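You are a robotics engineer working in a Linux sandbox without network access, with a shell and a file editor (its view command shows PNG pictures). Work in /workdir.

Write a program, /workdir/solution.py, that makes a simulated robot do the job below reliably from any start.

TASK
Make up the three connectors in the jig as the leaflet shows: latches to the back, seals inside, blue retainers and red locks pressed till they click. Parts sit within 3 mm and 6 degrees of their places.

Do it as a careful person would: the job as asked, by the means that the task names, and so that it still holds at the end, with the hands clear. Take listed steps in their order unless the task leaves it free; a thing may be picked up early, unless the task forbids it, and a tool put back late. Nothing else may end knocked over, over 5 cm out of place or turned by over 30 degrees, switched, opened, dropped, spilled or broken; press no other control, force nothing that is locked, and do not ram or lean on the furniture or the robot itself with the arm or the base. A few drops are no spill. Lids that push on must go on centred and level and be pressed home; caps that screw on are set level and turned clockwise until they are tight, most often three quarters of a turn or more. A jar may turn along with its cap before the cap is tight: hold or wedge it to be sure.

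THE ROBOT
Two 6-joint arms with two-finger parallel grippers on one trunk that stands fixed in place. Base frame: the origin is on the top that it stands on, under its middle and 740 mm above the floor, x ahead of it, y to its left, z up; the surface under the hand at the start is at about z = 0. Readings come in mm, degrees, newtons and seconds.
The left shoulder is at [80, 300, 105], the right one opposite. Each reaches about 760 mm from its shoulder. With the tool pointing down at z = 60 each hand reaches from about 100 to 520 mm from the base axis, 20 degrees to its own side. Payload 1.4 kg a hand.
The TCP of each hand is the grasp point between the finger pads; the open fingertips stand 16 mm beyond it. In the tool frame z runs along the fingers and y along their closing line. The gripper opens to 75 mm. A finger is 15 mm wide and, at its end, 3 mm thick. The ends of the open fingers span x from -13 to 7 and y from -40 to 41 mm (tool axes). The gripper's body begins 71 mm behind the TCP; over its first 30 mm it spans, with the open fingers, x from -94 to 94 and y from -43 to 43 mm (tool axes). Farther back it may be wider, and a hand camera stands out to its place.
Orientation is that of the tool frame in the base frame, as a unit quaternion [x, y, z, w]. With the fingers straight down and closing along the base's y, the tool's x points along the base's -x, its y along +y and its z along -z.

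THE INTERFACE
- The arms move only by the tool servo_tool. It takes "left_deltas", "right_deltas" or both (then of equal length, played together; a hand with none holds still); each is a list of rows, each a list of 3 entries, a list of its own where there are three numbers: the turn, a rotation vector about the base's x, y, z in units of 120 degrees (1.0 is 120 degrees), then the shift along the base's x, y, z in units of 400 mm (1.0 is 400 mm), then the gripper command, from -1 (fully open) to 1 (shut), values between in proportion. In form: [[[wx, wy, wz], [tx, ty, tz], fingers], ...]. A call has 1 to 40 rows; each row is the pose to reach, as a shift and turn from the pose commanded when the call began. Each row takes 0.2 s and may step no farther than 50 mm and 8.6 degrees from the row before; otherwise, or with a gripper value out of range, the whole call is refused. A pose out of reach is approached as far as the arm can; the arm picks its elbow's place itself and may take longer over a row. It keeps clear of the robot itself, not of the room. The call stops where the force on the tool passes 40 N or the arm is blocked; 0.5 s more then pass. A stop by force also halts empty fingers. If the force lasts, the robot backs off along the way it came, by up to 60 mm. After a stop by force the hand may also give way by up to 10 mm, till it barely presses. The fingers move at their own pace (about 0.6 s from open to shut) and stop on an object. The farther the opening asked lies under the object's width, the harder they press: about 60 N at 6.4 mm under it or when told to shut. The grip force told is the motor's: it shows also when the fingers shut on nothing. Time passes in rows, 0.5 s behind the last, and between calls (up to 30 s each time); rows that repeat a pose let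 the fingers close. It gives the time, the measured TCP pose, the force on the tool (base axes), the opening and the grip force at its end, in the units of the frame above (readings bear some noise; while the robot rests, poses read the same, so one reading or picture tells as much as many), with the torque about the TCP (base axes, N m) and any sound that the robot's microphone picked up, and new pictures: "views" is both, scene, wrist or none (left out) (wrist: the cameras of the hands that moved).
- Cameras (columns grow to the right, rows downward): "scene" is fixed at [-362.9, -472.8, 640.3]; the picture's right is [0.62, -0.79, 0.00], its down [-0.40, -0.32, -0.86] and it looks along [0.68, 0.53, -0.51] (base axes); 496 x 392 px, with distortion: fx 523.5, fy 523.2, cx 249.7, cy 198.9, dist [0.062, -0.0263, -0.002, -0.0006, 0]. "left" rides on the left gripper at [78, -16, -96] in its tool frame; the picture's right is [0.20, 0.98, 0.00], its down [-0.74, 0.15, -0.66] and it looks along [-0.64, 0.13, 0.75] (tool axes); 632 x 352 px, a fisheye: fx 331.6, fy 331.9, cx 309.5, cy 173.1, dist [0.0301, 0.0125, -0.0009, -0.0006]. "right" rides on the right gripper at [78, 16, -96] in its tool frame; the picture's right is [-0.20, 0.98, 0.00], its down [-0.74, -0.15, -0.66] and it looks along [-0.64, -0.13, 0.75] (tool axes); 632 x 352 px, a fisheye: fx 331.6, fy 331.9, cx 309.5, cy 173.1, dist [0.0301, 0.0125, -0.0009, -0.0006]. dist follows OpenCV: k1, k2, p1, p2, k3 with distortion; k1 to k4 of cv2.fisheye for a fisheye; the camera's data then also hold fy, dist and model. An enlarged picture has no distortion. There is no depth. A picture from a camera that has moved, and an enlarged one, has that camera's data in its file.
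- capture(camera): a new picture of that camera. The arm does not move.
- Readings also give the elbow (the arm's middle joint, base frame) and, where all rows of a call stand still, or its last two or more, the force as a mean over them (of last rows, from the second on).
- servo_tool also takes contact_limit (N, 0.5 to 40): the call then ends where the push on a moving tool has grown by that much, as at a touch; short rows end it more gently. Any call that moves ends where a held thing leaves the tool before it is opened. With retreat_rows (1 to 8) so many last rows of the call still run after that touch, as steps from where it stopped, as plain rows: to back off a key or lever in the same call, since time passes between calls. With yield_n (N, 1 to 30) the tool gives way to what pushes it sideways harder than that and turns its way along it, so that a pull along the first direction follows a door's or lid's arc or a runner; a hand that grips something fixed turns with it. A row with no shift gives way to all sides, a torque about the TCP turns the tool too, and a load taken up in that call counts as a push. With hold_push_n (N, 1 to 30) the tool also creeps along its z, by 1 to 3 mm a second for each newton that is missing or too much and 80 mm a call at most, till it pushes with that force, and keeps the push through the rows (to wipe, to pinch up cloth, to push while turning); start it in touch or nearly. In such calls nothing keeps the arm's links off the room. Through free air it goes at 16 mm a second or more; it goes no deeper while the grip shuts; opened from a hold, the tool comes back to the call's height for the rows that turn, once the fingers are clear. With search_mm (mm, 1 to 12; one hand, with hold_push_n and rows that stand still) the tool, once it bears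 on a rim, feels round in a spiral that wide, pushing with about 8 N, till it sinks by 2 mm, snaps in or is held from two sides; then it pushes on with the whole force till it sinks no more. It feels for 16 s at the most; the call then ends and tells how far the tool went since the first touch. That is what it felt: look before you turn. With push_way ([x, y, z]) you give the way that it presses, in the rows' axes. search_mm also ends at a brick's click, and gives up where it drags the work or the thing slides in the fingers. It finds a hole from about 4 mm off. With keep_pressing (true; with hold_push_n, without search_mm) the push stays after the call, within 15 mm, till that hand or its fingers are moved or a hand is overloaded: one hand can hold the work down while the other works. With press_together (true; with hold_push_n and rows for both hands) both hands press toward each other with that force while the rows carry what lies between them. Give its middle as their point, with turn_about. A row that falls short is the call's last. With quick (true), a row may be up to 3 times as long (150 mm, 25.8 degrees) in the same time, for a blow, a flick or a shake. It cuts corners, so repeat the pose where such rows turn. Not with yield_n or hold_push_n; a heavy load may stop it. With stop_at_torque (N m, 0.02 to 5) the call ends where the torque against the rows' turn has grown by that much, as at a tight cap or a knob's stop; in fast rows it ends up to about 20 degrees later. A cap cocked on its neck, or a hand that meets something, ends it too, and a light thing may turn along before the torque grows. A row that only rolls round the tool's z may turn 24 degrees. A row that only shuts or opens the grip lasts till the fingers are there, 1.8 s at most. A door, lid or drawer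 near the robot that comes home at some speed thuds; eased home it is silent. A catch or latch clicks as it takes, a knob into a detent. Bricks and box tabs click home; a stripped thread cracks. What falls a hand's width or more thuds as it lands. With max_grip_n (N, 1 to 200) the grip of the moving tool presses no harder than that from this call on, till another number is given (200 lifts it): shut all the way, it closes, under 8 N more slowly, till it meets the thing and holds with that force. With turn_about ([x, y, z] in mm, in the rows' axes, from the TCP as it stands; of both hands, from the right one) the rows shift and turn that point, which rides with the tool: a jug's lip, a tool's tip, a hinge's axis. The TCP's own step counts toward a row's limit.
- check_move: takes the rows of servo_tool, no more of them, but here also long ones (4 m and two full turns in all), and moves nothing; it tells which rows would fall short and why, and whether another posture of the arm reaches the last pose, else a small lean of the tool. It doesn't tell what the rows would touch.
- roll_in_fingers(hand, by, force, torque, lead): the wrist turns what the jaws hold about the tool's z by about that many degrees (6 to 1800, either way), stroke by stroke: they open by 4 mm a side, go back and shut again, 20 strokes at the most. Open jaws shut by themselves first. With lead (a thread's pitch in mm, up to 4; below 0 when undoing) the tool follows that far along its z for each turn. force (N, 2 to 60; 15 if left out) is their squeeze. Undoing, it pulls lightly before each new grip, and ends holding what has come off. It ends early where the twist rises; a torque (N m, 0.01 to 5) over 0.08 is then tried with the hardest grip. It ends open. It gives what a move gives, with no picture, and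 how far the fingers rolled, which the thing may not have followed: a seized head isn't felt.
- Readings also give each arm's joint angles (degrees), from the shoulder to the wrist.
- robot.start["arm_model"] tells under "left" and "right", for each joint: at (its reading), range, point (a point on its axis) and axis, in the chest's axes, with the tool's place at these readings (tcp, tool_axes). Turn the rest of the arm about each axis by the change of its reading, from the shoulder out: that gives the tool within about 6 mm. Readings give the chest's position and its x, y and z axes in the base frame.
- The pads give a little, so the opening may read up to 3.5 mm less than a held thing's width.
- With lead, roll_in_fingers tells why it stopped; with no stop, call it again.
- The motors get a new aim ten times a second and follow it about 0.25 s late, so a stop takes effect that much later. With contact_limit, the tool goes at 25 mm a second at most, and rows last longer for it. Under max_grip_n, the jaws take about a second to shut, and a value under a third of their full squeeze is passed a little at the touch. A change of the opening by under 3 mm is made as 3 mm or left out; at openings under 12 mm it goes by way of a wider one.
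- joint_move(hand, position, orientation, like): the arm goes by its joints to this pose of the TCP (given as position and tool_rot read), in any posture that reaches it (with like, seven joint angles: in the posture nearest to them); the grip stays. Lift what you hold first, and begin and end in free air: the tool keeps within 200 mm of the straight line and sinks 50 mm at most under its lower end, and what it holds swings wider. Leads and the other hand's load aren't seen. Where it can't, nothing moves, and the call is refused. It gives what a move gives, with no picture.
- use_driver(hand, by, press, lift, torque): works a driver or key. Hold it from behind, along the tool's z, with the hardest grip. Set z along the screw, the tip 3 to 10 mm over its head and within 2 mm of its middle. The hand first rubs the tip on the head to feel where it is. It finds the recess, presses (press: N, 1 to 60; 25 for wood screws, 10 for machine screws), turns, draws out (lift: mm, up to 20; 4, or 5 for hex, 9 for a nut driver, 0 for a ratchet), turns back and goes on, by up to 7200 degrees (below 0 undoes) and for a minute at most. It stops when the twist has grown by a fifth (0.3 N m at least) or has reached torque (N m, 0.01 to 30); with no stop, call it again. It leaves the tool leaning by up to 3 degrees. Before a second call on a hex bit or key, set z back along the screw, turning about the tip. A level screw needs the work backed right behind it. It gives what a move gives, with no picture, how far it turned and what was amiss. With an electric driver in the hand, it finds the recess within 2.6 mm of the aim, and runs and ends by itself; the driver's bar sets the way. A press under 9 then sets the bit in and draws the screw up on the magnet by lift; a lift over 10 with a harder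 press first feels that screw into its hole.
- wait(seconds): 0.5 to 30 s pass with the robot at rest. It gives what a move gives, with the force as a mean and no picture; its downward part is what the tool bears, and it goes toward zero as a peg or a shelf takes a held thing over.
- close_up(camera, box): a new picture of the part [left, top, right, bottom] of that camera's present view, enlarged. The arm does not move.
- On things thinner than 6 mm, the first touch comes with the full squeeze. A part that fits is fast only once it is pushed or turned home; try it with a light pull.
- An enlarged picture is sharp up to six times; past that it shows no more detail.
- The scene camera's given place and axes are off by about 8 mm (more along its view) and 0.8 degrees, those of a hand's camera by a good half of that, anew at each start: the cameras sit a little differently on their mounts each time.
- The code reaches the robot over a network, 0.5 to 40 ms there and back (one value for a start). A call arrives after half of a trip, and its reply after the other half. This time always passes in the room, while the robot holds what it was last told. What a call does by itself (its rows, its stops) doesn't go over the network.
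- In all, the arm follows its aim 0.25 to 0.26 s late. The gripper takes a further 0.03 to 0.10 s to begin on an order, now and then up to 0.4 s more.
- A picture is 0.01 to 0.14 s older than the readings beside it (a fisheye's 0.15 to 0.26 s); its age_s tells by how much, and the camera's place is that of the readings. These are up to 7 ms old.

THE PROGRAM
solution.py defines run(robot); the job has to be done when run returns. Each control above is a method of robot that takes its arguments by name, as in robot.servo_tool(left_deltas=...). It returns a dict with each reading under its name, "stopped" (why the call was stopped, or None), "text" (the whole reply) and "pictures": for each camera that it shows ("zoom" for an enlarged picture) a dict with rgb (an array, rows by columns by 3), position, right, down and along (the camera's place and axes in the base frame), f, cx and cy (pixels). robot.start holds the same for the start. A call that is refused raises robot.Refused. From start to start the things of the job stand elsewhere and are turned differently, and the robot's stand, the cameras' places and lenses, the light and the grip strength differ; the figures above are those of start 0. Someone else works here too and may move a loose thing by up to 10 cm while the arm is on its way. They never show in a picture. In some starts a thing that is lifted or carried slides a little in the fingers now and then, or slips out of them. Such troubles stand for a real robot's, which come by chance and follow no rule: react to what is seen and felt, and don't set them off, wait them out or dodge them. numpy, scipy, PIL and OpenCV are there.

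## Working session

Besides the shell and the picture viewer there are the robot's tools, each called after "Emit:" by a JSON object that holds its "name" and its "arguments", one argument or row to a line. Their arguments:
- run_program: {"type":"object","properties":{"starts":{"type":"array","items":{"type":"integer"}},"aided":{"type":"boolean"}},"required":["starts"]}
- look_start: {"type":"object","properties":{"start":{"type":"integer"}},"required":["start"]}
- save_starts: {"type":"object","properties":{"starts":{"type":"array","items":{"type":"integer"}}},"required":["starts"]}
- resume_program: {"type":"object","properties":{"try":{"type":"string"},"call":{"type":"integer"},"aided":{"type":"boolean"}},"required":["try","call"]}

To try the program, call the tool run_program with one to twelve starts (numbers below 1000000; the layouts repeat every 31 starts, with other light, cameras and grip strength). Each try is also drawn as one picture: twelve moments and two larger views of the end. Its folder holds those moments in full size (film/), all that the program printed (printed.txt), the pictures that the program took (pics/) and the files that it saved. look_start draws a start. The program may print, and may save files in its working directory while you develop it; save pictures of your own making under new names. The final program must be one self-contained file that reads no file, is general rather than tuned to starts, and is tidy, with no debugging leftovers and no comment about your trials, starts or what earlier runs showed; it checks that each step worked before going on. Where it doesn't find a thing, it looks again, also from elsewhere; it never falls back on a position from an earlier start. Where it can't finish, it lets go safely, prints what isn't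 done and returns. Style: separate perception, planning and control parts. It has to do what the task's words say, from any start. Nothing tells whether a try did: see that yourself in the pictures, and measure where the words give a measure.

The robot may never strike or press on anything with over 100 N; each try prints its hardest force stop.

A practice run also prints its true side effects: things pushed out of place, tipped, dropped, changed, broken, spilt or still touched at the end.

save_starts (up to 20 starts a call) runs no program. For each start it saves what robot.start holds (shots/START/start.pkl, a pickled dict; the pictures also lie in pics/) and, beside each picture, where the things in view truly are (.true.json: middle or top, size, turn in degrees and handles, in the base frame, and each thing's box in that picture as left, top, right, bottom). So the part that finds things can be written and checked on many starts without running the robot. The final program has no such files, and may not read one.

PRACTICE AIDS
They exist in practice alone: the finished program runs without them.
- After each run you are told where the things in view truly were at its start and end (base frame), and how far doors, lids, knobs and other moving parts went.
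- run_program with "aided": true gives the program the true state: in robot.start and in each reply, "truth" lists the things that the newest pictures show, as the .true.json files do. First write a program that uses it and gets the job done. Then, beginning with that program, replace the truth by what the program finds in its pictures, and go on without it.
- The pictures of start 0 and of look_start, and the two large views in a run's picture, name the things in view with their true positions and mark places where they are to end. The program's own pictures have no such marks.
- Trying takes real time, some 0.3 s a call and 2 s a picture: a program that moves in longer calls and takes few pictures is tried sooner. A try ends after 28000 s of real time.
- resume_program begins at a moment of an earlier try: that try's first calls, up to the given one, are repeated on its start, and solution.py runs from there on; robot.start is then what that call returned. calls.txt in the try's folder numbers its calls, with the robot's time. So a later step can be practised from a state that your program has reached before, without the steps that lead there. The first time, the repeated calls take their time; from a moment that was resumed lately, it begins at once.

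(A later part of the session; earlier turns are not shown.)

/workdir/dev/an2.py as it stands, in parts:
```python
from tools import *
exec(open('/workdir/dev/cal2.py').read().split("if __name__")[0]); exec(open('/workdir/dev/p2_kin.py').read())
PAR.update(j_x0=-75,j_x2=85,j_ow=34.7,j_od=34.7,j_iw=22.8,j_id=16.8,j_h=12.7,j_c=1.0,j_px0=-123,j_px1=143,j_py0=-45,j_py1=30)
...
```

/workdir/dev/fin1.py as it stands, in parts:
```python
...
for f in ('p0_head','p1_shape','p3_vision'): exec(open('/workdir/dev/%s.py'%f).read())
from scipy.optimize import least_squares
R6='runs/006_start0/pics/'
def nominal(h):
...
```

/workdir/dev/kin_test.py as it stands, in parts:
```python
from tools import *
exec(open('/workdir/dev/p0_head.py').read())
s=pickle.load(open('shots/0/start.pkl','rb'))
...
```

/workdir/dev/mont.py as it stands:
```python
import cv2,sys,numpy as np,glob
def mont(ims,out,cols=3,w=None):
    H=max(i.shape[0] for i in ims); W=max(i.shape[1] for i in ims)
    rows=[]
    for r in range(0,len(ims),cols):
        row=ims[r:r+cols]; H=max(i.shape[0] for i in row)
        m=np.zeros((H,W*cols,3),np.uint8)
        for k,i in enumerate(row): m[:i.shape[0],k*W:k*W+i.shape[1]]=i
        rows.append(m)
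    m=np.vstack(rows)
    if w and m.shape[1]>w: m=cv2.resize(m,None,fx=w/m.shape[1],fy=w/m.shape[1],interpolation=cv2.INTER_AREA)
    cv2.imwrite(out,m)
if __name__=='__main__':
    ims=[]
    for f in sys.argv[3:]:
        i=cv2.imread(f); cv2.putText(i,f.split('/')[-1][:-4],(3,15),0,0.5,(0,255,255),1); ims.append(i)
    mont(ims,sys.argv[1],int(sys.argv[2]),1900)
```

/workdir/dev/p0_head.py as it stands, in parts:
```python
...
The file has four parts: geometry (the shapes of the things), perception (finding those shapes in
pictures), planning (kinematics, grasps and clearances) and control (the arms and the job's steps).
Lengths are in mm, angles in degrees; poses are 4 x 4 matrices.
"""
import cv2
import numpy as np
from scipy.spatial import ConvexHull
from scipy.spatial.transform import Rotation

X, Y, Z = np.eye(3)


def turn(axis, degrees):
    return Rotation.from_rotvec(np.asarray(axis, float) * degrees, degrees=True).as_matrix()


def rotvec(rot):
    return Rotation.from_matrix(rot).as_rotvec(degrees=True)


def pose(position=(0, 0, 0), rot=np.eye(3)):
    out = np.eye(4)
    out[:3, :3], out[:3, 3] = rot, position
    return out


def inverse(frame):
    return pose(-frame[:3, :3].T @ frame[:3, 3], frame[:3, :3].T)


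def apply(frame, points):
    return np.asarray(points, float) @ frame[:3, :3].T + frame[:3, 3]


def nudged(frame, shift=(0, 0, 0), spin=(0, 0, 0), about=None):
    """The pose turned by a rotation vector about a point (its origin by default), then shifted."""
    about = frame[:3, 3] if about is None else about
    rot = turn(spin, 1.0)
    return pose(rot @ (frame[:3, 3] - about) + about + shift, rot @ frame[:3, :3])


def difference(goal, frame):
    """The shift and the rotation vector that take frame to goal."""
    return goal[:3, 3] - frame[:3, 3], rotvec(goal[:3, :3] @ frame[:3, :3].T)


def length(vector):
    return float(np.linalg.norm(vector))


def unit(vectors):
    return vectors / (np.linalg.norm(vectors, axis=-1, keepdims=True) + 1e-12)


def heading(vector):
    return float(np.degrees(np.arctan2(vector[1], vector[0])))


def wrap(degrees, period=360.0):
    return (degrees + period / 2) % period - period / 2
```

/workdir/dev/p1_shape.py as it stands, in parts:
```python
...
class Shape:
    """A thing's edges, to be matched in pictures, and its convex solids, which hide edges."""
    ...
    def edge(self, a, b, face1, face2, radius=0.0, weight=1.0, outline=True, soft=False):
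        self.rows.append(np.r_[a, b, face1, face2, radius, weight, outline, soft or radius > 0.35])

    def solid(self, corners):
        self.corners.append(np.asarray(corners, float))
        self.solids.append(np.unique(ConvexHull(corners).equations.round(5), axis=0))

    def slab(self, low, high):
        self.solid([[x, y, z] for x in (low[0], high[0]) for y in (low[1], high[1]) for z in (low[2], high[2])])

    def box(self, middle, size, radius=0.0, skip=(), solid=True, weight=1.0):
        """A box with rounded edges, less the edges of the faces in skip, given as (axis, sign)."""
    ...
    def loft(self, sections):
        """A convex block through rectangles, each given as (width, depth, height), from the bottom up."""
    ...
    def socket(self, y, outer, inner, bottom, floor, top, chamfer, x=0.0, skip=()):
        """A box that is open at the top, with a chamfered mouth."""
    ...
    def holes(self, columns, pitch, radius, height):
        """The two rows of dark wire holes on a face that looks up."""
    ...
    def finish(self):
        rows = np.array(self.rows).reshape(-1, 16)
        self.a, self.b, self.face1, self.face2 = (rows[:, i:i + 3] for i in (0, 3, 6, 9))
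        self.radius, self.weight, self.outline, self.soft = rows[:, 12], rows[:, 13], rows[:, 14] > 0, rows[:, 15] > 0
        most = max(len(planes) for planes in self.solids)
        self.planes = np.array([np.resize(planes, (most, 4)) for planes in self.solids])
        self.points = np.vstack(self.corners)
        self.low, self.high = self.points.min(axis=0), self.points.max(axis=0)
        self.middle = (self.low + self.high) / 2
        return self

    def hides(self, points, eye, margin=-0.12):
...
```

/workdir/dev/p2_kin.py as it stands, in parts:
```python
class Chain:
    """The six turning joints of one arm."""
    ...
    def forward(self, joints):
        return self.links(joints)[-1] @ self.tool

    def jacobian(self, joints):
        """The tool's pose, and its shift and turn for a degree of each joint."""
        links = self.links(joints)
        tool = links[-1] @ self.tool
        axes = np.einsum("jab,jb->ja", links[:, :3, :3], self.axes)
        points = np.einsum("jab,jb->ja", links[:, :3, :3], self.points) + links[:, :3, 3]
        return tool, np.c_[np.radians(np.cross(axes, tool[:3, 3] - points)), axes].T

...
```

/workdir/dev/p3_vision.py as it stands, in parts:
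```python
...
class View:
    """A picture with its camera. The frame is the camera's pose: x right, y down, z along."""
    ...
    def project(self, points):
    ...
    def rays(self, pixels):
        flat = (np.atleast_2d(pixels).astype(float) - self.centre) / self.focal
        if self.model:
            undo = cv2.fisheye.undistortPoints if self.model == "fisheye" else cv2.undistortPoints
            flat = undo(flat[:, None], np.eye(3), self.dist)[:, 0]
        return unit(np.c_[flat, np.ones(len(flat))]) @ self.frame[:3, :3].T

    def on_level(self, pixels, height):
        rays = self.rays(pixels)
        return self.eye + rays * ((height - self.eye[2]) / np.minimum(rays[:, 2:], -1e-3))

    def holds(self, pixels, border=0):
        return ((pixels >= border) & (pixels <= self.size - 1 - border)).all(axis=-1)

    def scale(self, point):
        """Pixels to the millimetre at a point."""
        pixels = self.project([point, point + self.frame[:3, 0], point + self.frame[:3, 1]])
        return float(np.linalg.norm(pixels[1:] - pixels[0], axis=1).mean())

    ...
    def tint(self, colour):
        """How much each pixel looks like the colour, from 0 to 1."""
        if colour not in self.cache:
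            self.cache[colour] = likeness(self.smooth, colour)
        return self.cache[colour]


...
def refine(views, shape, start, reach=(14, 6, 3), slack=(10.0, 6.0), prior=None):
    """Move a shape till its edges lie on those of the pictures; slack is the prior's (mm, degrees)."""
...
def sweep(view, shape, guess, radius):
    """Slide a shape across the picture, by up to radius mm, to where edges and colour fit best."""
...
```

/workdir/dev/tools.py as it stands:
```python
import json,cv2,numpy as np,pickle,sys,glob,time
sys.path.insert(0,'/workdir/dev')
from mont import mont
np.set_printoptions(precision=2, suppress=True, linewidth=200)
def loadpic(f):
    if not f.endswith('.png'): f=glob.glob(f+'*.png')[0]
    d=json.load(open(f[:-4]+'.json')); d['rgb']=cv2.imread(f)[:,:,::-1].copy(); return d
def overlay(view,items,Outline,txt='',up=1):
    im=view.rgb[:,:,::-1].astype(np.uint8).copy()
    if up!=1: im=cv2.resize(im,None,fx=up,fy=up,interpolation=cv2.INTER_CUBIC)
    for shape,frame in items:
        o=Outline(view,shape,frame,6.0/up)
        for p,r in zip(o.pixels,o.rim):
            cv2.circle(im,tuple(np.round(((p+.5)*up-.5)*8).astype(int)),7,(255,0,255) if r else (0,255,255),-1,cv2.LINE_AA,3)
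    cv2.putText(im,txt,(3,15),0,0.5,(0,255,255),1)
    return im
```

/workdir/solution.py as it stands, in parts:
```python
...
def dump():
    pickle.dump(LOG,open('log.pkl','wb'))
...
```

```bash
cd /workdir
python - <<'E'
import re
s=open('/workdir/dev/p1_shape.py').read()
s=s.replace("""        self.middle = (self.low + self.high) / 2
""","""        self.middle = (self.low + self.high) / 2
        self.blocks = np.array([(corners.min(axis=0), corners.max(axis=0)) for corners in self.corners])
""")
open('/workdir/dev/p1_shape.py','w').write(s)
E
cat > dev/p1b_things.py <<'E'


SIZES = ("small", "medium", "large")
NESTS = (-75.0, 0.0, 85.0)
PLATE_TOP, NEST_RIM = 12.0, 13.0
HOUSING_FLOOR, HOUSING_RIM, LATCH_Y = 20.0, 36.0, 18.0
PLUG, TONGUE = 5.5, 12.9


def hole_pattern(size):
    return 2 + 2 * size, ((14 + 10 * size) / (2 + 2 * size), 6.6)


def housing_shape(size):
    """The origin is under the foot; x runs along the housing and y toward its latch."""
    shape, wide, slot = Shape("white"), 26.0 + 10 * size, 8.8 + 2.2 * size
    shape.loft([(wide - 5.4, 14.2, 0), (wide - 3.6, 16, 0.9), (wide - 3.6, 16, 12.5)])
    shape.socket(0, (wide, 22), (wide - 6, 16), 12.5, HOUSING_FLOOR, HOUSING_RIM, 1.0)
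    shape.socket(LATCH_Y, (slot + 6.4, 14), (slot, 4), 12.5, HOUSING_FLOOR, HOUSING_RIM, 1.0, skip=((1, -1),))
    shape.holes(*hole_pattern(size), 1.8, HOUSING_FLOOR + 0.1)
    return shape.finish()


def seal_shape(size):
    shape, wide = Shape("orange"), 19.3 + 10 * size
    shape.loft([(wide - 2.2, 13, 0), (wide, 15.2, 1), (wide, 15.2, 9), (wide - 2, 13.2, 10.1)])
    shape.holes(*hole_pattern(size), 1.13, 10.1)
    return shape.finish()


def retainer_shape(size):
    shape, wide = Shape("blue"), 26.0 + 10 * size
    shape.box((0, 0, PLUG + 4.5), (wide, 22, 9), 1.5)
    shape.loft([(wide - 8.4, 13.6, 0), (wide - 6.8, 15.2, 0.8), (wide - 6.8, 15.2, PLUG)])
    shape.holes(*hole_pattern(size), 1.8, PLUG + 9)
    return shape.finish()


def lock_shape(size):
    """The origin is at the end of the tongue; z runs toward the head."""
    shape, tongue = Shape("red"), 8.2 + 2.2 * size
    shape.box((0, 0, TONGUE + 7.55), (tongue + 6, 9.1, 15.1), 1.3)
    shape.box((0, 0, TONGUE / 2), (tongue, 3.5, TONGUE), 0.7, skip=((2, 1),))
    return shape.finish()


def jig_shape():
    """The origin is on the plate in the middle nest; x runs toward the large nest and y to the back."""
    shape = Shape("slate")
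    for size, x in enumerate(NESTS):
        shape.socket(0, (34.7 + 10 * size, 34.6), (22.85 + 10 * size, 16.85), 0, 0, NEST_RIM, 1.0, x=x)
        shape.slab((x - 5, -17.3, NEST_RIM), (x + 5, -12.3, NEST_RIM + 4))
    first = len(shape.rows)
    shape.box((4.75, -5.3, -PLATE_TOP / 2), (259.5, 79.2, PLATE_TOP), 0.3, skip=((2, -1),), weight=0.5)
    for row in shape.rows[first:]:
        row[14] = False
    return shape.finish()


def fingers_shape(opening):
    """Both fingers in the hand's frame, with the edges of their ends."""
    shape = Shape("dark")
    sections = ((15.2, -4.5, 2.5), (2, -16.5, 4.9), (-11, -25, 7.1), (-62, -60, 29.0))
    for side in (-1, 1):
        def at(x, y, z):
            return np.array([x, side * (opening / 2 + y), z])
        for pair in zip(sections, sections[1:]):
            shape.solid([at(x, y, z) for z, far, thick in pair for x in (far, 6.9) for y in (0.1, thick)])
        shape.edge(at(7, 2.85, 14.6), at(7, 7.3, -11), X, side * Y)
        shape.edge(at(7, 2.2, 15.8), at(7, 1.3, 15.9), X, Z, weight=10.0)
        shape.edge(at(-6.3, 0, 14), at(-16.5, 0, 2), -side * Y, unit(Z * 0.85 - X), weight=0.3)
    return shape.finish()


SHAPES = {kind: [build(size) for size in range(3)] for kind, build in
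          (("housing", housing_shape), ("seal", seal_shape), ("retainer", retainer_shape), ("lock", lock_shape))}
JIG = jig_shape()
E
cat > dev/lib.py <<'E'
from tools import *
import os
PARTS=[l.strip() for l in open('/workdir/dev/order.txt') if l.strip()]
for f in PARTS: exec(compile(open('/workdir/dev/%s.py'%f).read(),f,'exec'))
E
printf 'p0_head\np1_shape\np1b_things\np3_vision\np2_kin\n' > dev/order.txt
cat > dev/fin3.py <<'E'
from lib import *
R6='runs/006_start0/pics/'
def nominal(h):
    s=1 if h=='left' else -1; r=unit(np.array([.203*s,.979,0])); a=unit(np.array([-.643,.133*s,.754])); d=np.cross(a,r)
    return pose((78.3,-16.1*s,-96.4),Rotation.from_matrix(np.c_[r,d,a]).as_matrix())
ims=[]
def fitf(v,w):
    sh=fingers_shape(w); sh.middle=np.array([7,0,16.])
    c=[sweep(v,sh,pose(unit(sh.middle-v.eye)*d),12) for d in range(-21,22,3)]
    c.sort(key=lambda f:-f.score)
    return max([refine([v],sh,k.frame,(10,6,3,3),(15,.6),np.eye(4)) for k in c[:3]],key=lambda f:f.score),sh
for h,ns in (('left',('002','003','006')),('right',('018','019','022'))):
    for n,w in zip(ns,(75,75,48.9)):
        v=View(loadpic(R6+n),nominal(h)); t=time.time(); r,sh=fitf(v,w)
        print(h,w,r.score,apply(r.frame,[7,0,16])-[7,0,16],rotvec(r.frame[:3,:3]),time.time()-t); ims.append(overlay(v,[(sh,r.frame)],Outline))
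mont(ims,'tmp/a.png',3,1900)
for s in range(20):
    for h in ('left','right'):
        v=View(pickle.load(open('shots/%d/start.pkl'%s,'rb'))['pictures'][h],nominal(h)); r,sh=fitf(v,75); print(s,h,'%.2f'%r.score,apply(r.frame,[7,0,16])-[7,0,16],rotvec(r.frame[:3,:3]),end=' | ')
    print()
E
python dev/fin3.py
```

```text
left 75 1.0 [ 9.27 -3.18 -9.65] [-0.24 -0.09  0.44] 0.18710613250732422
left 75 1.0 [ 9.16 -2.97 -9.45] [-0.23 -0.33  0.46] 0.10570359230041504
left 48.9 1.0 [ 9.38 -2.99 -9.8 ] [-0.21 -0.31  0.45] 0.10690593719482422
right 75 1.0 [ 1.    3.53 -5.42] [-0.16 -0.06  0.31] 0.17603230476379395
right 75 1.0 [ 0.65  3.74 -5.  ] [-0.11 -0.24  0.43] 0.11005115509033203
right 48.9 1.0 [ 0.97  3.78 -5.51] [-0.12 -0.26  0.42] 0.11055135726928711
0 left 1.00 [ 9.27 -3.19 -9.62] [-0.24 -0.09  0.44] | 0 right 1.00 [ 0.97  3.57 -5.38] [-0.18 -0.05  0.36] | 
1 left 1.00 [-3.83 -4.47 -7.52] [-0.13 -0.03  0.19] | 1 right 1.00 [ 7.09  0.58 -2.67] [-0.17 -0.02  0.36] | 
2 left 1.00 [-3.94  4.26 -6.78] [-0.04 -0.04  0.05] | 2 right 1.00 [ 6.43  3.61 -1.55] [ 0.13 -0.02 -0.16] | 
3 left 1.00 [-1.77 -0.92 -1.02] [ 0.05 -0.04 -0.02] | 3 right 1.00 [ 1.3   0.17 -1.36] [-0.11 -0.03  0.14] | 
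4 left 1.00 [ 8.78 -1.66 -8.57] [ 0.12 -0.02 -0.26] | 4 right 1.00 [-0.03  1.81 -5.81] [-0.06 -0.03  0.03] | 
5 left 1.00 [-4.2   0.52 -3.32] [ 0.15 -0.02 -0.19] | 5 right 1.00 [-5.19  1.    1.05] [-0.12 -0.02  0.2 ] | 
6 left 1.00 [ 3.74  1.02 -8.63] [-0.06  0.01  0.12] | 6 right 0.97 [-5.67 -4.25  0.87] [-0.08  0.01  0.04] | 
7 left 1.00 [-2.41 -1.58  4.86] [ 0.08 -0.03 -0.1 ] | 7 right 1.00 [-5.01  3.71  4.75] [ 0.27 -0.04 -0.4 ] | 
8 left 1.00 [1.58 4.8  1.13] [ 0.03 -0.03  0.  ] | 8 right 1.00 [ 3.75  1.58 -5.49] [ 0.1   0.01 -0.12] | 
9 left 1.00 [ 2.36  2.06 -7.35] [ 0.06 -0.08 -0.18] | 9 right 0.97 [-3.32  0.2  -0.99] [-0.07 -0.02  0.09] | 
10 left 1.00 [ 1.63 -4.41 -3.87] [ 0.19 -0.02 -0.27] | 10 right 1.00 [ 3.74  3.88 -5.22] [ 0.19 -0.06 -0.43] | 
11 left 1.00 [-2.91  0.4   1.32] [ 0.12 -0.01 -0.16] | 11 right 1.00 [ 5.9  -0.71 -6.94] [-0.27 -0.01  0.47] | 
12 left 0.98 [ 0.93 -4.27 -2.97] [ 0.18  0.03 -0.18] | 12 right 1.00 [-0.31  2.1   0.21] [ 0.14 -0.04 -0.21] | 
13 left 1.00 [-0.73 -1.62 -3.93] [-0.14 -0.09  0.14] | 13 right 1.00 [-1.62  3.92 -0.27] [-0.15 -0.02  0.3 ] | 
14 left 0.97 [ 6.29 -1.15 -6.45] [ 0.2  -0.06 -0.22] | 14 right 1.00 [-4.17 -2.5   0.43] [ 0.05 -0.03  0.05] | 
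15 left 1.00 [-1.67  2.39 -0.7 ] [ 0.09  0.02 -0.14] | 15 right 1.00 [-3.88 -2.46  2.06] [-0.14 -0.01  0.23] | 
16 left 1.00 [ 5.23  3.46 -2.83] [ 0.17  0.   -0.21] | 16 right 1.00 [-1.33  1.24  0.78] [ 0.01 -0.04  0.04] | 
17 left 1.00 [ 2.35 -3.46 -4.12] [ 0.07 -0.05 -0.13] | 17 right 1.00 [-1.42 -2.06 -3.18] [-0.05 -0.03  0.05] | 
18 left 1.00 [-5.74 -2.53  1.87] [ 0.1  -0.01 -0.09] | 18 right 1.00 [-3.64 -1.93 -1.52] [ 0.03 -0.05 -0.05] | 
19 left 1.00 [ 0.41 -1.89 -5.06] [ 0.27 -0.04 -0.24] | 19 right 1.00 [-2.65  0.32  0.65] [ 0.04 -0.03 -0.01] | 
```

```bash
cd /workdir && cat > dev/p4_find.py <<'E'


def best(fits, count=1):
    return sorted(fits, key=lambda fit: -fit.score)[:count]


def find_fingers(view, opening):
    """Where the fingers truly are, in a view whose frame is the camera's given place on the hand."""
    shape = fingers_shape(opening)
    shape.middle = FINGERTIP
    rough = [sweep(view, shape, pose(unit(FINGERTIP - view.eye) * depth), 12) for depth in range(-21, 22, 3)]
    return best(refine([view], shape, fit.frame, (10, 6, 3, 3), (15, 0.6), np.eye(4)) for fit in best(rough, 3))[0]


def blobs(view, colour, height, areas, hidden=None):
    """The places, on a level, of the patches of a colour whose area (square mm) is in a range."""
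    mask = view.tint(colour) > 0.5
    if hidden is not None:
        mask &= ~hidden
    count, _, stats, centres = cv2.connectedComponentsWithStats(mask.astype(np.uint8))
    places = []
    for label in range(1, count):
        if stats[label, cv2.CC_STAT_AREA] >= 12 and view.rays(centres[label])[0, 2] < -0.25:
            place = view.on_level(centres[label], height)[0]
            if areas[0] < stats[label, cv2.CC_STAT_AREA] / view.scale(place) ** 2 < areas[1]:
                places.append(place)
    return places


def find_jig(view):
    """The jig in a wide view, from pairs of patches that lie as far apart as two of its nests."""
    rough = []
    for a, b in permutations(blobs(view, "slate", PLATE_TOP + NEST_RIM, (400, 3500))[:12], 2):
        for first, second in combinations(NESTS, 2):
            stretch = (second - first) / length(b - a)
            if abs(stretch - 1) < 0.2:
                rot = turn(Z, heading(b - a))
                origin = view.eye + (a - view.eye) * stretch - rot @ (first, 0, NEST_RIM - 3)
                rough.append(sweep(view, JIG, pose(origin, rot), 10))
    fits = [refine([view], JIG, fit.frame, (12, 8, 5, 3, 3), (30, 6)) for fit in best(rough, 4)]
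    return best(fits + [Fit(JIG, np.eye(4))])[0]


def track(view, shape, guess, radius, slack, depths=(0,), yaws=(0,)):
    """Find a shape near a guessed pose. Depths and yaws are further guesses to start from."""
    middle = apply(guess, shape.middle)
    rough = [sweep(view, shape, nudged(guess, unit(middle - view.eye) * depth, Z * yaw, middle), radius)
             for depth in depths for yaw in yaws]
    starts = [fit.frame for fit in best(rough, 3)] + [guess]
    return best(refine([view], shape, start, (12, 6, 3, 3), slack, guess) for start in starts)[0]
E
cat > dev/p5_plan.py <<'E'


class ArmModel:
    """An arm as it truly is: its chain, the offsets of its joint readings and its camera's mount."""

    def __init__(self, start, hand):
        self.chain = Chain(start, hand)
        self.base = self.chain.points[0]
        self.given_mount = inverse(read_tool(start, hand)) @ View(start["pictures"][hand]).frame
        self.mount = self.camera_on_hand = self.given_mount
        self.offsets = np.zeros(6)

    def camera(self, joints):
        return self.chain.forward(joints + self.offsets) @ self.mount

    def hand(self, joints):
        return self.camera(joints) @ inverse(self.camera_on_hand)

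    def solve(self, hand, seed=None, margin=4.0):
        """The joint readings that put the fingers at a pose, at least a margin within their limits."""
        tool = hand @ self.camera_on_hand @ inverse(self.mount)
        wrist = apply(tool, WRIST) - self.base
        if np.hypot(*wrist[:2]) < 60 or length(wrist) > 610:
            return None
        if seed is None:
            roll = wrap(heading(tool[:3, 1]) - 90 - heading(wrist))
            seed = np.array([-heading(wrist), 20, 110, 50, 90, roll])
        joints = self.chain.solve(tool, seed + self.offsets)
        if joints is None:
            return None
        joints = wrap(joints - self.offsets)
        return joints if self.freedom(joints) >= margin else None

    def freedom(self, joints):
        return float(np.minimum(joints - self.chain.limits[:, 0], self.chain.limits[:, 1] - joints).min())

    def balls(self, joints, opening):
        """Balls (x, y, z, radius) that cover the hand and the links from the elbow on."""
        links = self.chain.links(joints + self.offsets)
        hand = links[-1] @ self.chain.tool @ self.mount @ inverse(self.camera_on_hand)
        points = np.einsum("jab,jb->ja", links[:, :3, :3], self.chain.points) + links[:, :3, 3]
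        limb = np.vstack([np.linspace(points[2], points[3], 6), points[4:], apply(hand, WRIST * (1, 1, 0.7))])
        local = hand_balls(round(opening))
        return np.vstack([np.c_[apply(hand, local[:, :3]), local[:, 3]], np.c_[limb, np.full(len(limb), 46.0)]])


def read_tool(reply, hand):
    return pose(reply[hand + "_position"], Rotation.from_quat(reply[hand + "_tool_rot"]).as_matrix())


def calibrate(model, sightings, jig, fixed):
    """Fit the joint offsets and the mount to sightings (joints, the jig in the camera's frame).

    Returns the jig's pose, which is fitted too unless it is fixed, and each sighting's misfit in mm.
    """
    def unpack(values):
        model.offsets = values[:6]
        model.mount = nudged(model.camera_on_hand, values[6:9], values[9:12], FINGERTIP)
        return pose((*(jig[:2, 3] + values[12:14]), PLATE_TOP), turn(Z, heading(jig[:3, 0]) + values[14]))

    def misfits(frame):
        return np.array([np.concatenate(difference(model.camera(joints) @ seen, frame)) * (1, 1, 1, 2.5, 2.5, 2.5)
                         for joints, seen in sightings])

    spread = np.r_[np.full(6, 3.0), np.full(3, 1.5), np.full(3, 0.6), np.array([40, 40, 10]) * (0.005 if fixed else 1)]
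    result = least_squares(lambda values: np.r_[misfits(unpack(values)).ravel() / 0.6, values / spread],
                           np.zeros(15), loss="soft_l1", f_scale=2.0)
    frame = unpack(result.x)
    return jig if fixed else frame, np.linalg.norm(misfits(frame), axis=1)


@lru_cache(maxsize=None)
def hand_balls(opening):
    """Balls on the fingers, the gripper's body and the camera, in the hand's frame."""
    balls = []
    for z in (15, 12, 9, 6, 2, -3, -9, -16, -25, -36, -48, -58):
        far = np.interp(-z, (-15, -2, 36, 54, 62), (-5, -16, -42, -75, -105))
        thick, radius = np.interp(-z, (-15, 11, 62), (2.5, 7.3, 29)), 1.0 + (15 - z) * 0.07
        for x in np.linspace(far + 0.5, 6.5, 2 + int((7 - far) / (3 + 2 * radius))):
            balls += [(x, side * (opening / 2 + y), z, radius) for side in (-1, 1) for y in (1.0, thick - 0.5)]
    balls += [(x, y, -82, 17) for x in range(-90, 1, 18) for y in (-32, -11, 11, 32)]
    balls += [(x, y, -100, 27) for x in (25, 55, 80) for y in (-20, 20)]
    return np.array(balls)


class Obstacles:
    """The table top and a set of boxes."""

    def __init__(self, placed, balls):
        boxes = [(frame @ pose((low + high) / 2), (high - low) / 2) for blocks, frame in placed for low, high in blocks]
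        boxes += [(pose(ball[:3]), np.full(3, 0.85 * ball[3])) for ball in balls]
        self.centres = np.array([frame[:3, 3] for frame, _ in boxes])
        self.rots = np.array([frame[:3, :3] for frame, _ in boxes])
        self.halves = np.array([half for _, half in boxes])

    def distances(self, points, which=slice(None)):
        beyond = np.abs((points[None] - self.centres[which, None]) @ self.rots[which]) - self.halves[which, None]
        return np.linalg.norm(np.maximum(beyond, 0), axis=2) + np.minimum(beyond.max(axis=2), 0)

    def clearance(self, balls, table=True):
        """The smallest gap that the balls leave, up to 30 mm."""
        near = self.distances(balls[::8, :3]).min(axis=1) < 130
        gaps = self.distances(balls[:, :3], near) - balls[:, 3]
        return float(min(gaps.min(initial=30.0), (balls[:, 2] - balls[:, 3]).min() if table else 30.0))


def joint_line(start, goal, step=2.0):
    return list(np.linspace(start, goal, 2 + int(np.abs(goal - start).max() / step)))


def folded(azimuth):
    """The joints of a posture with the hand high up and near its own base."""
    return np.array([-azimuth, -22.0, 122.0, 80.0, 90.0, 0.0])


def plan_travel(start, goal, clearance, rng, margin=14.0):
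    """Postures from start to goal between which the arm stays clear, or None."""
    margins = [min(margin, clearance(end) - 1.0) for end in (start, goal)]

    def free(a, b):
        for joints in joint_line(a, b, 2.5):
            need = min(margin, *(least + 0.5 * np.abs(joints - end).max() for least, end in zip(margins, (start, goal))))
            if clearance(joints) < need:
                return False
        return True

    def drawn_in(joints, share):
        return joints + share * (folded(-joints[0]) - joints) * (1, 1, 1, 1, 1, 0)

    shares = [(0, 0), (0.2, 0.2), (0.5, 0.5), (1, 1)] + [rng.uniform(0, 1, 2) for _ in range(30)]
    for attempt, (first, second) in enumerate(shares):
        vias = [drawn_in(start, first), drawn_in(goal, second)]
        if attempt > 3:
            vias = [via + rng.uniform(-1, 1, 6) * (15, 5, 5, 5, 10, 15) for via in vias]
        route = [start, *vias, goal]
        if all(free(a, b) for a, b in zip(route, route[1:])):
            return route[1:]
    return None


def viewpoints(model, target, distances, clearance, rng, count, margin):
    """Random clear postures from which the camera sees a point beyond the fingertips."""
    postures = []
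    for _ in range(60 * count):
        rot = turn(rng.normal(0, 14, 3) * (1, 1, 0), 1.0) @ turn(Z, rng.uniform(0, 360)) @ DOWN
        sight = model.camera_on_hand[:3, :3] @ unit(np.array([rng.uniform(-0.15, 0.15), -0.27, 1.0]))
        origin = target - rot @ (model.camera_on_hand[:3, 3] + sight * rng.uniform(*distances))
        joints = model.solve(pose(origin, rot))
        if joints is not None and clearance(joints) >= margin:
            postures.append(joints)
            if len(postures) == count:
                break
    return postures
E
cat > dev/p6_arm.py <<'E'


# ========================================================================================= control

class Trouble(Exception):
    """A step did not go as planned."""


class Arm:
    """Moves one arm along paths of joint readings, and takes its camera's pictures."""
    STIFFNESS = np.array([80.0, 80.0, 80.0, 10.0, 10.0, 10.0])      # N m per radian
    LAG = np.array([0.25, 0.48, 0.40, 0.42, 0.47, 0.44])            # how far friction holds a joint back
    EASE = (0.3, 0.55, 0.75, 0.88, 0.95, 1.0)

    def __init__(self, robot, name):
        self.robot, self.name = robot, name
        self.model = ArmModel(robot.start, name)
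        self.chain = self.model.chain
        self.lens = View(robot.start["pictures"][name])
        self.read(robot.start)
        self.aim, self.lead, self.synced = self.joints, np.zeros(6), False
        self.grip, self.calibrated = -1.0, False

    def read(self, reply):
        self.reply, self.opening = reply, reply[self.name + "_width"]
        angles = np.array(reply[self.name + "_joint angles"])[Chain.JOINTS]
        finer = self.chain.solve(read_tool(reply, self.name), angles)
        self.joints = angles if finer is None else finer

    @property
    def hand(self):
        return self.model.hand(self.joints)

    def sync(self):
        """Make the commanded pose a known one. The hand has to be in free air."""
        tool = self.chain.forward(self.joints)
        quaternion = Rotation.from_matrix(tool[:3, :3]).as_quat()
        try:
            reply = self.robot.joint_move(hand=self.name, position=tool[:3, 3].tolist(), orientation=quaternion.tolist(),
                                          like=np.insert(self.joints, 2, 0.0).tolist())
        except self.robot.Refused:
            return
        self.aim, self.synced = self.joints, True
        self.read(reply)

    def play(self, aims, hold=1, **options):
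        """Command the joints through the aims, one row to each."""
        aims = list(aims) + [aims[-1]] * hold
        for first in range(0, len(aims), 40):
            origin = self.chain.forward(self.aim)
            steps = [difference(self.chain.forward(aim), origin) for aim in aims[first:first + 40]]
            rows = [[(spin / 120).tolist(), (shift / 400).tolist(), self.grip] for shift, spin in steps]
            self.read(self.robot.servo_tool(**{self.name + "_deltas": rows}, **options))
            self.aim = aims[first + len(rows) - 1]
            if self.reply["stopped"]:
                self.aim, self.synced = self.joints, False
                raise Trouble(f"the {self.name} arm was stopped: {self.reply['stopped']}")

    def follow(self, path, pace=1.0, **options):
        """Move through postures, with each joint's aim ahead of it by its lag."""
        aims, last = [self.aim], self.joints
        for joints in path:
            self.lead = np.where(np.abs(joints - last) > 0.12, self.LAG * np.sign(joints - last), self.lead)
            aims += self.rows_between(aims[-1], joints + self.lead, pace)
            last = joints
        self.play(aims[1:], **options)

    def rows_between(self, start, goal, pace):
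        tools = [self.chain.forward(joints) for joints in np.linspace(start, goal, 5)]
        size = max(max(length(shift) / 36, length(spin) / 7) for shift, spin in map(difference, tools[1:], tools))
        return list(np.linspace(start, goal, 2 + int(4 * size / pace))[1:])

    def reach(self, hand, seed=None):
        joints = self.model.solve(hand, self.joints if seed is None else seed, margin=0.5)
        if joints is None:
            raise Trouble(f"a pose is out of the {self.name} arm's reach")
        return joints

    def slide(self, hand, step=8.0, **options):
        """Move the fingers along a straight line."""
        start = self.hand
        shift, spin = difference(hand, start)
        path = [self.joints]
        for share in np.linspace(0, 1, 2 + int(max(length(shift), 2 * length(spin)) / step))[1:]:
            path.append(self.reach(nudged(start, share * shift, share * spin), path[-1]))
        self.follow(path[1:], **options)

    def settle(self, hand, point, tolerance=0.6, way=-Z, tries=4):
        """Ease the hand down to a pose, till a point of it lies within the tolerance, sideways.

        Friction leaves a joint at a known lag only after a fair move, so each joint takes a run-up.
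        """
        goal = self.reach(hand)
        travel = goal - self.reach(nudged(hand, -12 * way), goal)
        signs = np.where(np.abs(travel) > 0.3, np.sign(travel), (1, 1, 1, 1, 1, 1))
        if abs(travel[4]) <= 0.3:
            swing = self.chain.jacobian(goal)[1][:3]
            signs[4] = -signs[0] * np.sign(swing[:, 0] @ swing[:, 4])
        travel = signs * np.maximum(np.abs(travel), 1.8)
        self.lead = self.LAG * signs
        for _ in range(tries):
            run_up = self.rows_between(self.aim, goal - travel, 0.6) + [goal - travel]
            self.play(run_up + [goal + self.lead - (1 - share) * travel for share in self.EASE])
            miss = apply(hand, point) - apply(self.hand, point)
            if length(np.cross(miss, way)) < tolerance and abs(miss @ way) < 1.2:
                break
            self.lead = self.lead + 0.6 * (goal - self.joints)

    def set_fingers(self, opening, squeeze=200):
        self.grip = float(np.clip(1 - opening / 37.5, -1, 1))
        self.play([self.aim], hold=7 if squeeze < 200 else 4, max_grip_n=squeeze)

    def view_of(self, picture):
        view = View(picture)
        finer = self.chain.solve(view.frame @ inverse(self.model.given_mount), self.joints)
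        view.joints = self.joints = self.joints if finer is None else finer
        view.frame = self.model.camera(self.joints)
        view.blockers = [(fingers_shape(self.opening), self.hand, 0.8)]
        return view

    def look(self):
        return self.view_of(self.robot.capture(camera=self.name)["pictures"][self.name])

    def zoom(self, point, radius):
        """An enlarged picture of what lies within a radius of a point."""
        lens = self.lens
        lens.frame = self.model.camera(self.joints)
        half = float(np.clip(radius * lens.scale(point), 30, lens.size.min() / 2 - 1))
        middle = np.clip(lens.project(point)[0], half, lens.size - half - 0.5)
        reply = self.robot.close_up(camera=self.name, box=np.r_[middle - half, middle + half].tolist())
        return self.view_of(reply["pictures"]["zoom"])
E
python - <<'E'
s=open('/workdir/dev/p0_head.py').read()
s=s.replace("import cv2\n","from functools import lru_cache\nfrom itertools import combinations, permutations, product\n\nimport cv2\n").replace("from scipy.spatial import ConvexHull","from scipy.optimize import least_squares\nfrom scipy.spatial import ConvexHull")
s=s.replace("X, Y, Z = np.eye(3)\n","""X, Y, Z = np.eye(3)
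DOWN = np.diag([-1.0, 1.0, -1.0])           # the hand with its fingers down and its camera toward the robot
FINGERTIP = np.array([7.0, 0.0, 16.0])      # the corner of the fingers' ends that the camera sees
WRIST = np.array([-44.0, 0.0, -165.0])
""")
open('/workdir/dev/p0_head.py','w').write(s)
s=open('/workdir/dev/p2_kin.py').read()
if 'planning' not in s: open('/workdir/dev/p2_kin.py','w').write("\n\n# ======================================================================================== planning\n"+s[1:])
E
printf 'p0_head\np1_shape\np1b_things\np3_vision\np4_find\np2_kin\np5_plan\np6_arm\n' > dev/order.txt
cat > dev/t1.py <<'E'
from lib import *
st=pickle.load(open('shots/0/start.pkl','rb')); m=ArmModel(st,'left'); c=m.chain
for q in ([0,-22,122,80,90,0],[0,-30,125,84,90,0],[0,-40,135,84,90,0],[0,-50,145,84,90,0],[0,-20,115,84,90,0],[0,-40,125,84,90,0],[0,-50,135,84,90,0]):
    q=np.array(q,float); C=m.camera(q); print(q,m.hand(q)[:3,3],C[:3,3],C[:3,2],c.links(q)[2][:3,:3]@c.points[2]+c.links(q)[2][:3,3])
print(apply(inverse(c.tool),[441,296,277]))
t=time.time(); n=0
rng=np.random.default_rng(0)
for i in range(300):
    q=rng.uniform([-100,-30,60,-40,50,-110],[100,70,165,83,130,110]); H=m.hand(q)
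    if H[2,3]<10 or H[2,2]>-.4: continue
    s=m.solve(H); n+=1
    if s is None or length(s-q)>.1: print('miss',q,s,H[:3,3])
print(n,(time.time()-t)/n,len(hand_balls(40)))
E
python dev/t1.py
```

```text
[  0. -22. 122.  80.  90.   0.] [188.95 299.87 125.91] [111.23 283.8  222.7 ] [ 0.64  0.13 -0.76] [-18.74 299.88 349.72]
[  0. -30. 125.  84.  90.   0.] [157.65 299.87 130.9 ] [ 78.24 283.8  226.32] [ 0.65  0.13 -0.74] [-51.85 299.88 333.57]
[  0. -40. 135.  84.  90.   0.] [119.94 299.87 104.5 ] [ 40.54 283.8  199.91] [ 0.65  0.13 -0.74] [-89.55 299.88 307.17]
[  0. -50. 145.  84.  90.   0.] [ 87.4  299.87  71.95] [  7.99 283.8  167.36] [ 0.65  0.13 -0.74] [-122.09  299.88  274.62]
[  0. -20. 115.  84.  90.   0.] [199.36 299.87 150.36] [119.96 283.8  245.77] [ 0.65  0.13 -0.74] [-10.13 299.88 353.03]
[  0. -40. 125.  84.  90.   0.] [151.95 299.87 143.96] [ 57.19 283.8  224.13] [ 0.77  0.13 -0.62] [-89.55 299.88 307.17]
[  0. -50. 135.  84.  90.   0.] [119.41 299.87 111.41] [ 24.64 283.8  191.58] [ 0.77  0.13 -0.62] [-122.09  299.88  274.62]
[ -41.52   -0.45 -165.26]
miss [ -52.37  -29.56   63.46   81.78   69.61 -101.02] None [196.74 448.37 472.82]
83 0.0009693381298019225 282
```

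```bash
cd /workdir && sed -i 's/return np.array(\[-azimuth, -22.0, 122.0, 80.0, 90.0, 0.0\])/return np.array([-azimuth, -18.0, 113.0, 83.0, 90.0, 0.0])/' dev/p5_plan.py && sed -i 's/WRIST = np.array(\[-44.0, 0.0, -165.0\])/WRIST = np.array([-42.0, 0.0, -165.0])/' dev/p0_head.py && cat > dev/e2.py <<'E'

import pickle,time
np.set_printoptions(precision=2, suppress=True, linewidth=200)
def run(robot):
    arms=[Arm(robot,h) for h in ('left','right')]; rng=np.random.default_rng(0); rec=dict(start=robot.start,survey=[],cal=[],zooms=[]); truth={}
    cap=robot.capture; 
    for a in arms:
        a.sync(); a.follow([folded(-a.joints[0])])
        v=a.zoom(apply(a.hand,FINGERTIP),56); v.frame=a.model.given_mount; v.blockers=[]
        f=find_fingers(v,a.opening); a.model.mount=a.model.camera_on_hand=inverse(f.frame)@a.model.given_mount
        print(a.name,'fingers',f.score,apply(f.frame,FINGERTIP)-FINGERTIP)
    jigs=[]
    for a,sg in zip(arms,(1,-1)):
        for az in ((-110,-80,-50,-20,10,40,70,100) if sg>0 else (-20,-50,-80,-110)):
            a.follow([folded(sg*az)]); r=robot.capture(camera=a.name); v=a.view_of(r['pictures'][a.name]); rec['survey'].append((a.name,v.joints,r['pictures'][a.name]))
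            for t in r.get('truth',[]): truth[t['name']]=t
            t=time.time(); f=find_jig(v); print(a.name,az,'%.2f %.0f'%(f.score,f.support),f.frame[:3,3],heading(f.frame[:3,0]),'%.1fs'%(time.time()-t)); jigs.append(f)
        a.follow([folded(sg*50)])
    jig=max(jigs,key=lambda f:f.score*min(f.support,40)).frame; jig=pose((*jig[:2,3],PLATE_TOP),turn(Z,heading(jig[:3,0])))
    for a,sg in zip(arms,(1,-1)):
        other=arms[1] if sg>0 else arms[0]
        obs=Obstacles([([(np.array([-280,170,0.]),np.array([280,400,270.]))],jig),([(np.array([-900,-900,0.]),np.array([900,900,60.])),(np.array([-150,-40,0.]),np.array([40,40,600.]))],np.eye(4))]+[([(np.array([-50,-50,-64.]),np.array([50,50,100.]))],pose(b.model.base)) for b in arms],other.model.balls(other.joints,75))
        cl=lambda q: obs.clearance(a.model.balls(q,75))
        t=time.time(); far=max(300,length(jig[:2,3]-a.model.base[:2])-170)
        qs=viewpoints(a.model,jig[:3,3],(200,far),cl,rng,40,25); print(len(qs),'%.1fs'%(time.time()-t))
        chosen=[qs[0]]
        while len(chosen)<min(len(qs),10): chosen.append(max(qs,key=lambda q:min(length((q-c)*(1,1,1,1,1,.5)) for c in chosen)))
        S=[]
        for q in chosen:
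            route=plan_travel(a.joints,q,cl,rng)
            if route is None: print('no route'); continue
            a.follow(route); r=robot.capture(camera=a.name); v=a.view_of(r['pictures'][a.name])
            for t in r.get('truth',[]): truth[t['name']]=t
            f=find_jig(v) if len(S)<2 else track(v,JIG,jig,15,(10,3),(-8,0,8),(-2,0,2))
            if f.score<.6: print('bad',f.score); continue
            z=a.zoom(apply(f.frame,(5,0,5)),135); g=refine([z],JIG,f.frame,(8,4,3,3),(10,3))
            S.append((v.joints,inverse(z.frame)@g.frame)); rec['cal'].append((a.name,v.joints,r['pictures'][a.name],S[-1][1],inverse(v.frame)@f.frame,g.score))
            jig,mis=calibrate(a.model,S,jig,sg<0); print(q,'%.2f %.2f'%(f.score,g.score),difference(f.frame,g.frame)[0],mis[-1].round(2),jig[:2,3])
        print(a.name,'off',a.model.offsets,difference(a.model.mount,a.model.camera_on_hand),mis,jig[:2,3],heading(jig[:3,0]))
        a.follow(plan_travel(a.joints,folded(sg*50),cl,rng)); rec[a.name]=(a.model.offsets,a.model.mount,a.model.camera_on_hand)
    a=arms[0]
    for n,t in truth.items():
        if n.split()[0] in SIZES:
            P=np.array(t['centre']); az=float(np.clip(heading(P-a.model.base)+rng.uniform(-12,12),-110,110)); t['az']=az
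    for n,t in sorted([i for i in truth.items() if 'az' in i[1]],key=lambda i:i[1]['az']):
        a.follow([folded(t['az'])]); P=np.array(t['centre']); lens=a.lens; lens.frame=a.model.camera(a.joints)
        if not lens.holds(lens.project(P))[0]: print('outside',n,P); continue
        half=float(np.clip(42*lens.scale(P),30,170)); mid=np.clip(lens.project(P)[0],half,lens.size-half-.5)
        r=robot.close_up(camera='left',box=np.r_[mid-half,mid+half].tolist()); v=a.view_of(r['pictures']['zoom']); rec['zooms'].append((n,v.joints,r['pictures']['zoom'],[x for x in r['truth'] if x['name']==n]))
    rec['truth']=truth; rec['jig']=jig
    pickle.dump(rec,open('rec.pkl','wb')); print('\n'*30)
E
cat > dev/mk.sh <<'E'
#!/bin/bash
cd /workdir; (for f in $(cat dev/order.txt) "$@"; do cat dev/$f.py; done) > solution.py; python -c "import ast;ast.parse(open('solution.py').read())"; wc -l solution.py
E
chmod +x dev/mk.sh; dev/mk.sh e2
```

```text
943 solution.py
```

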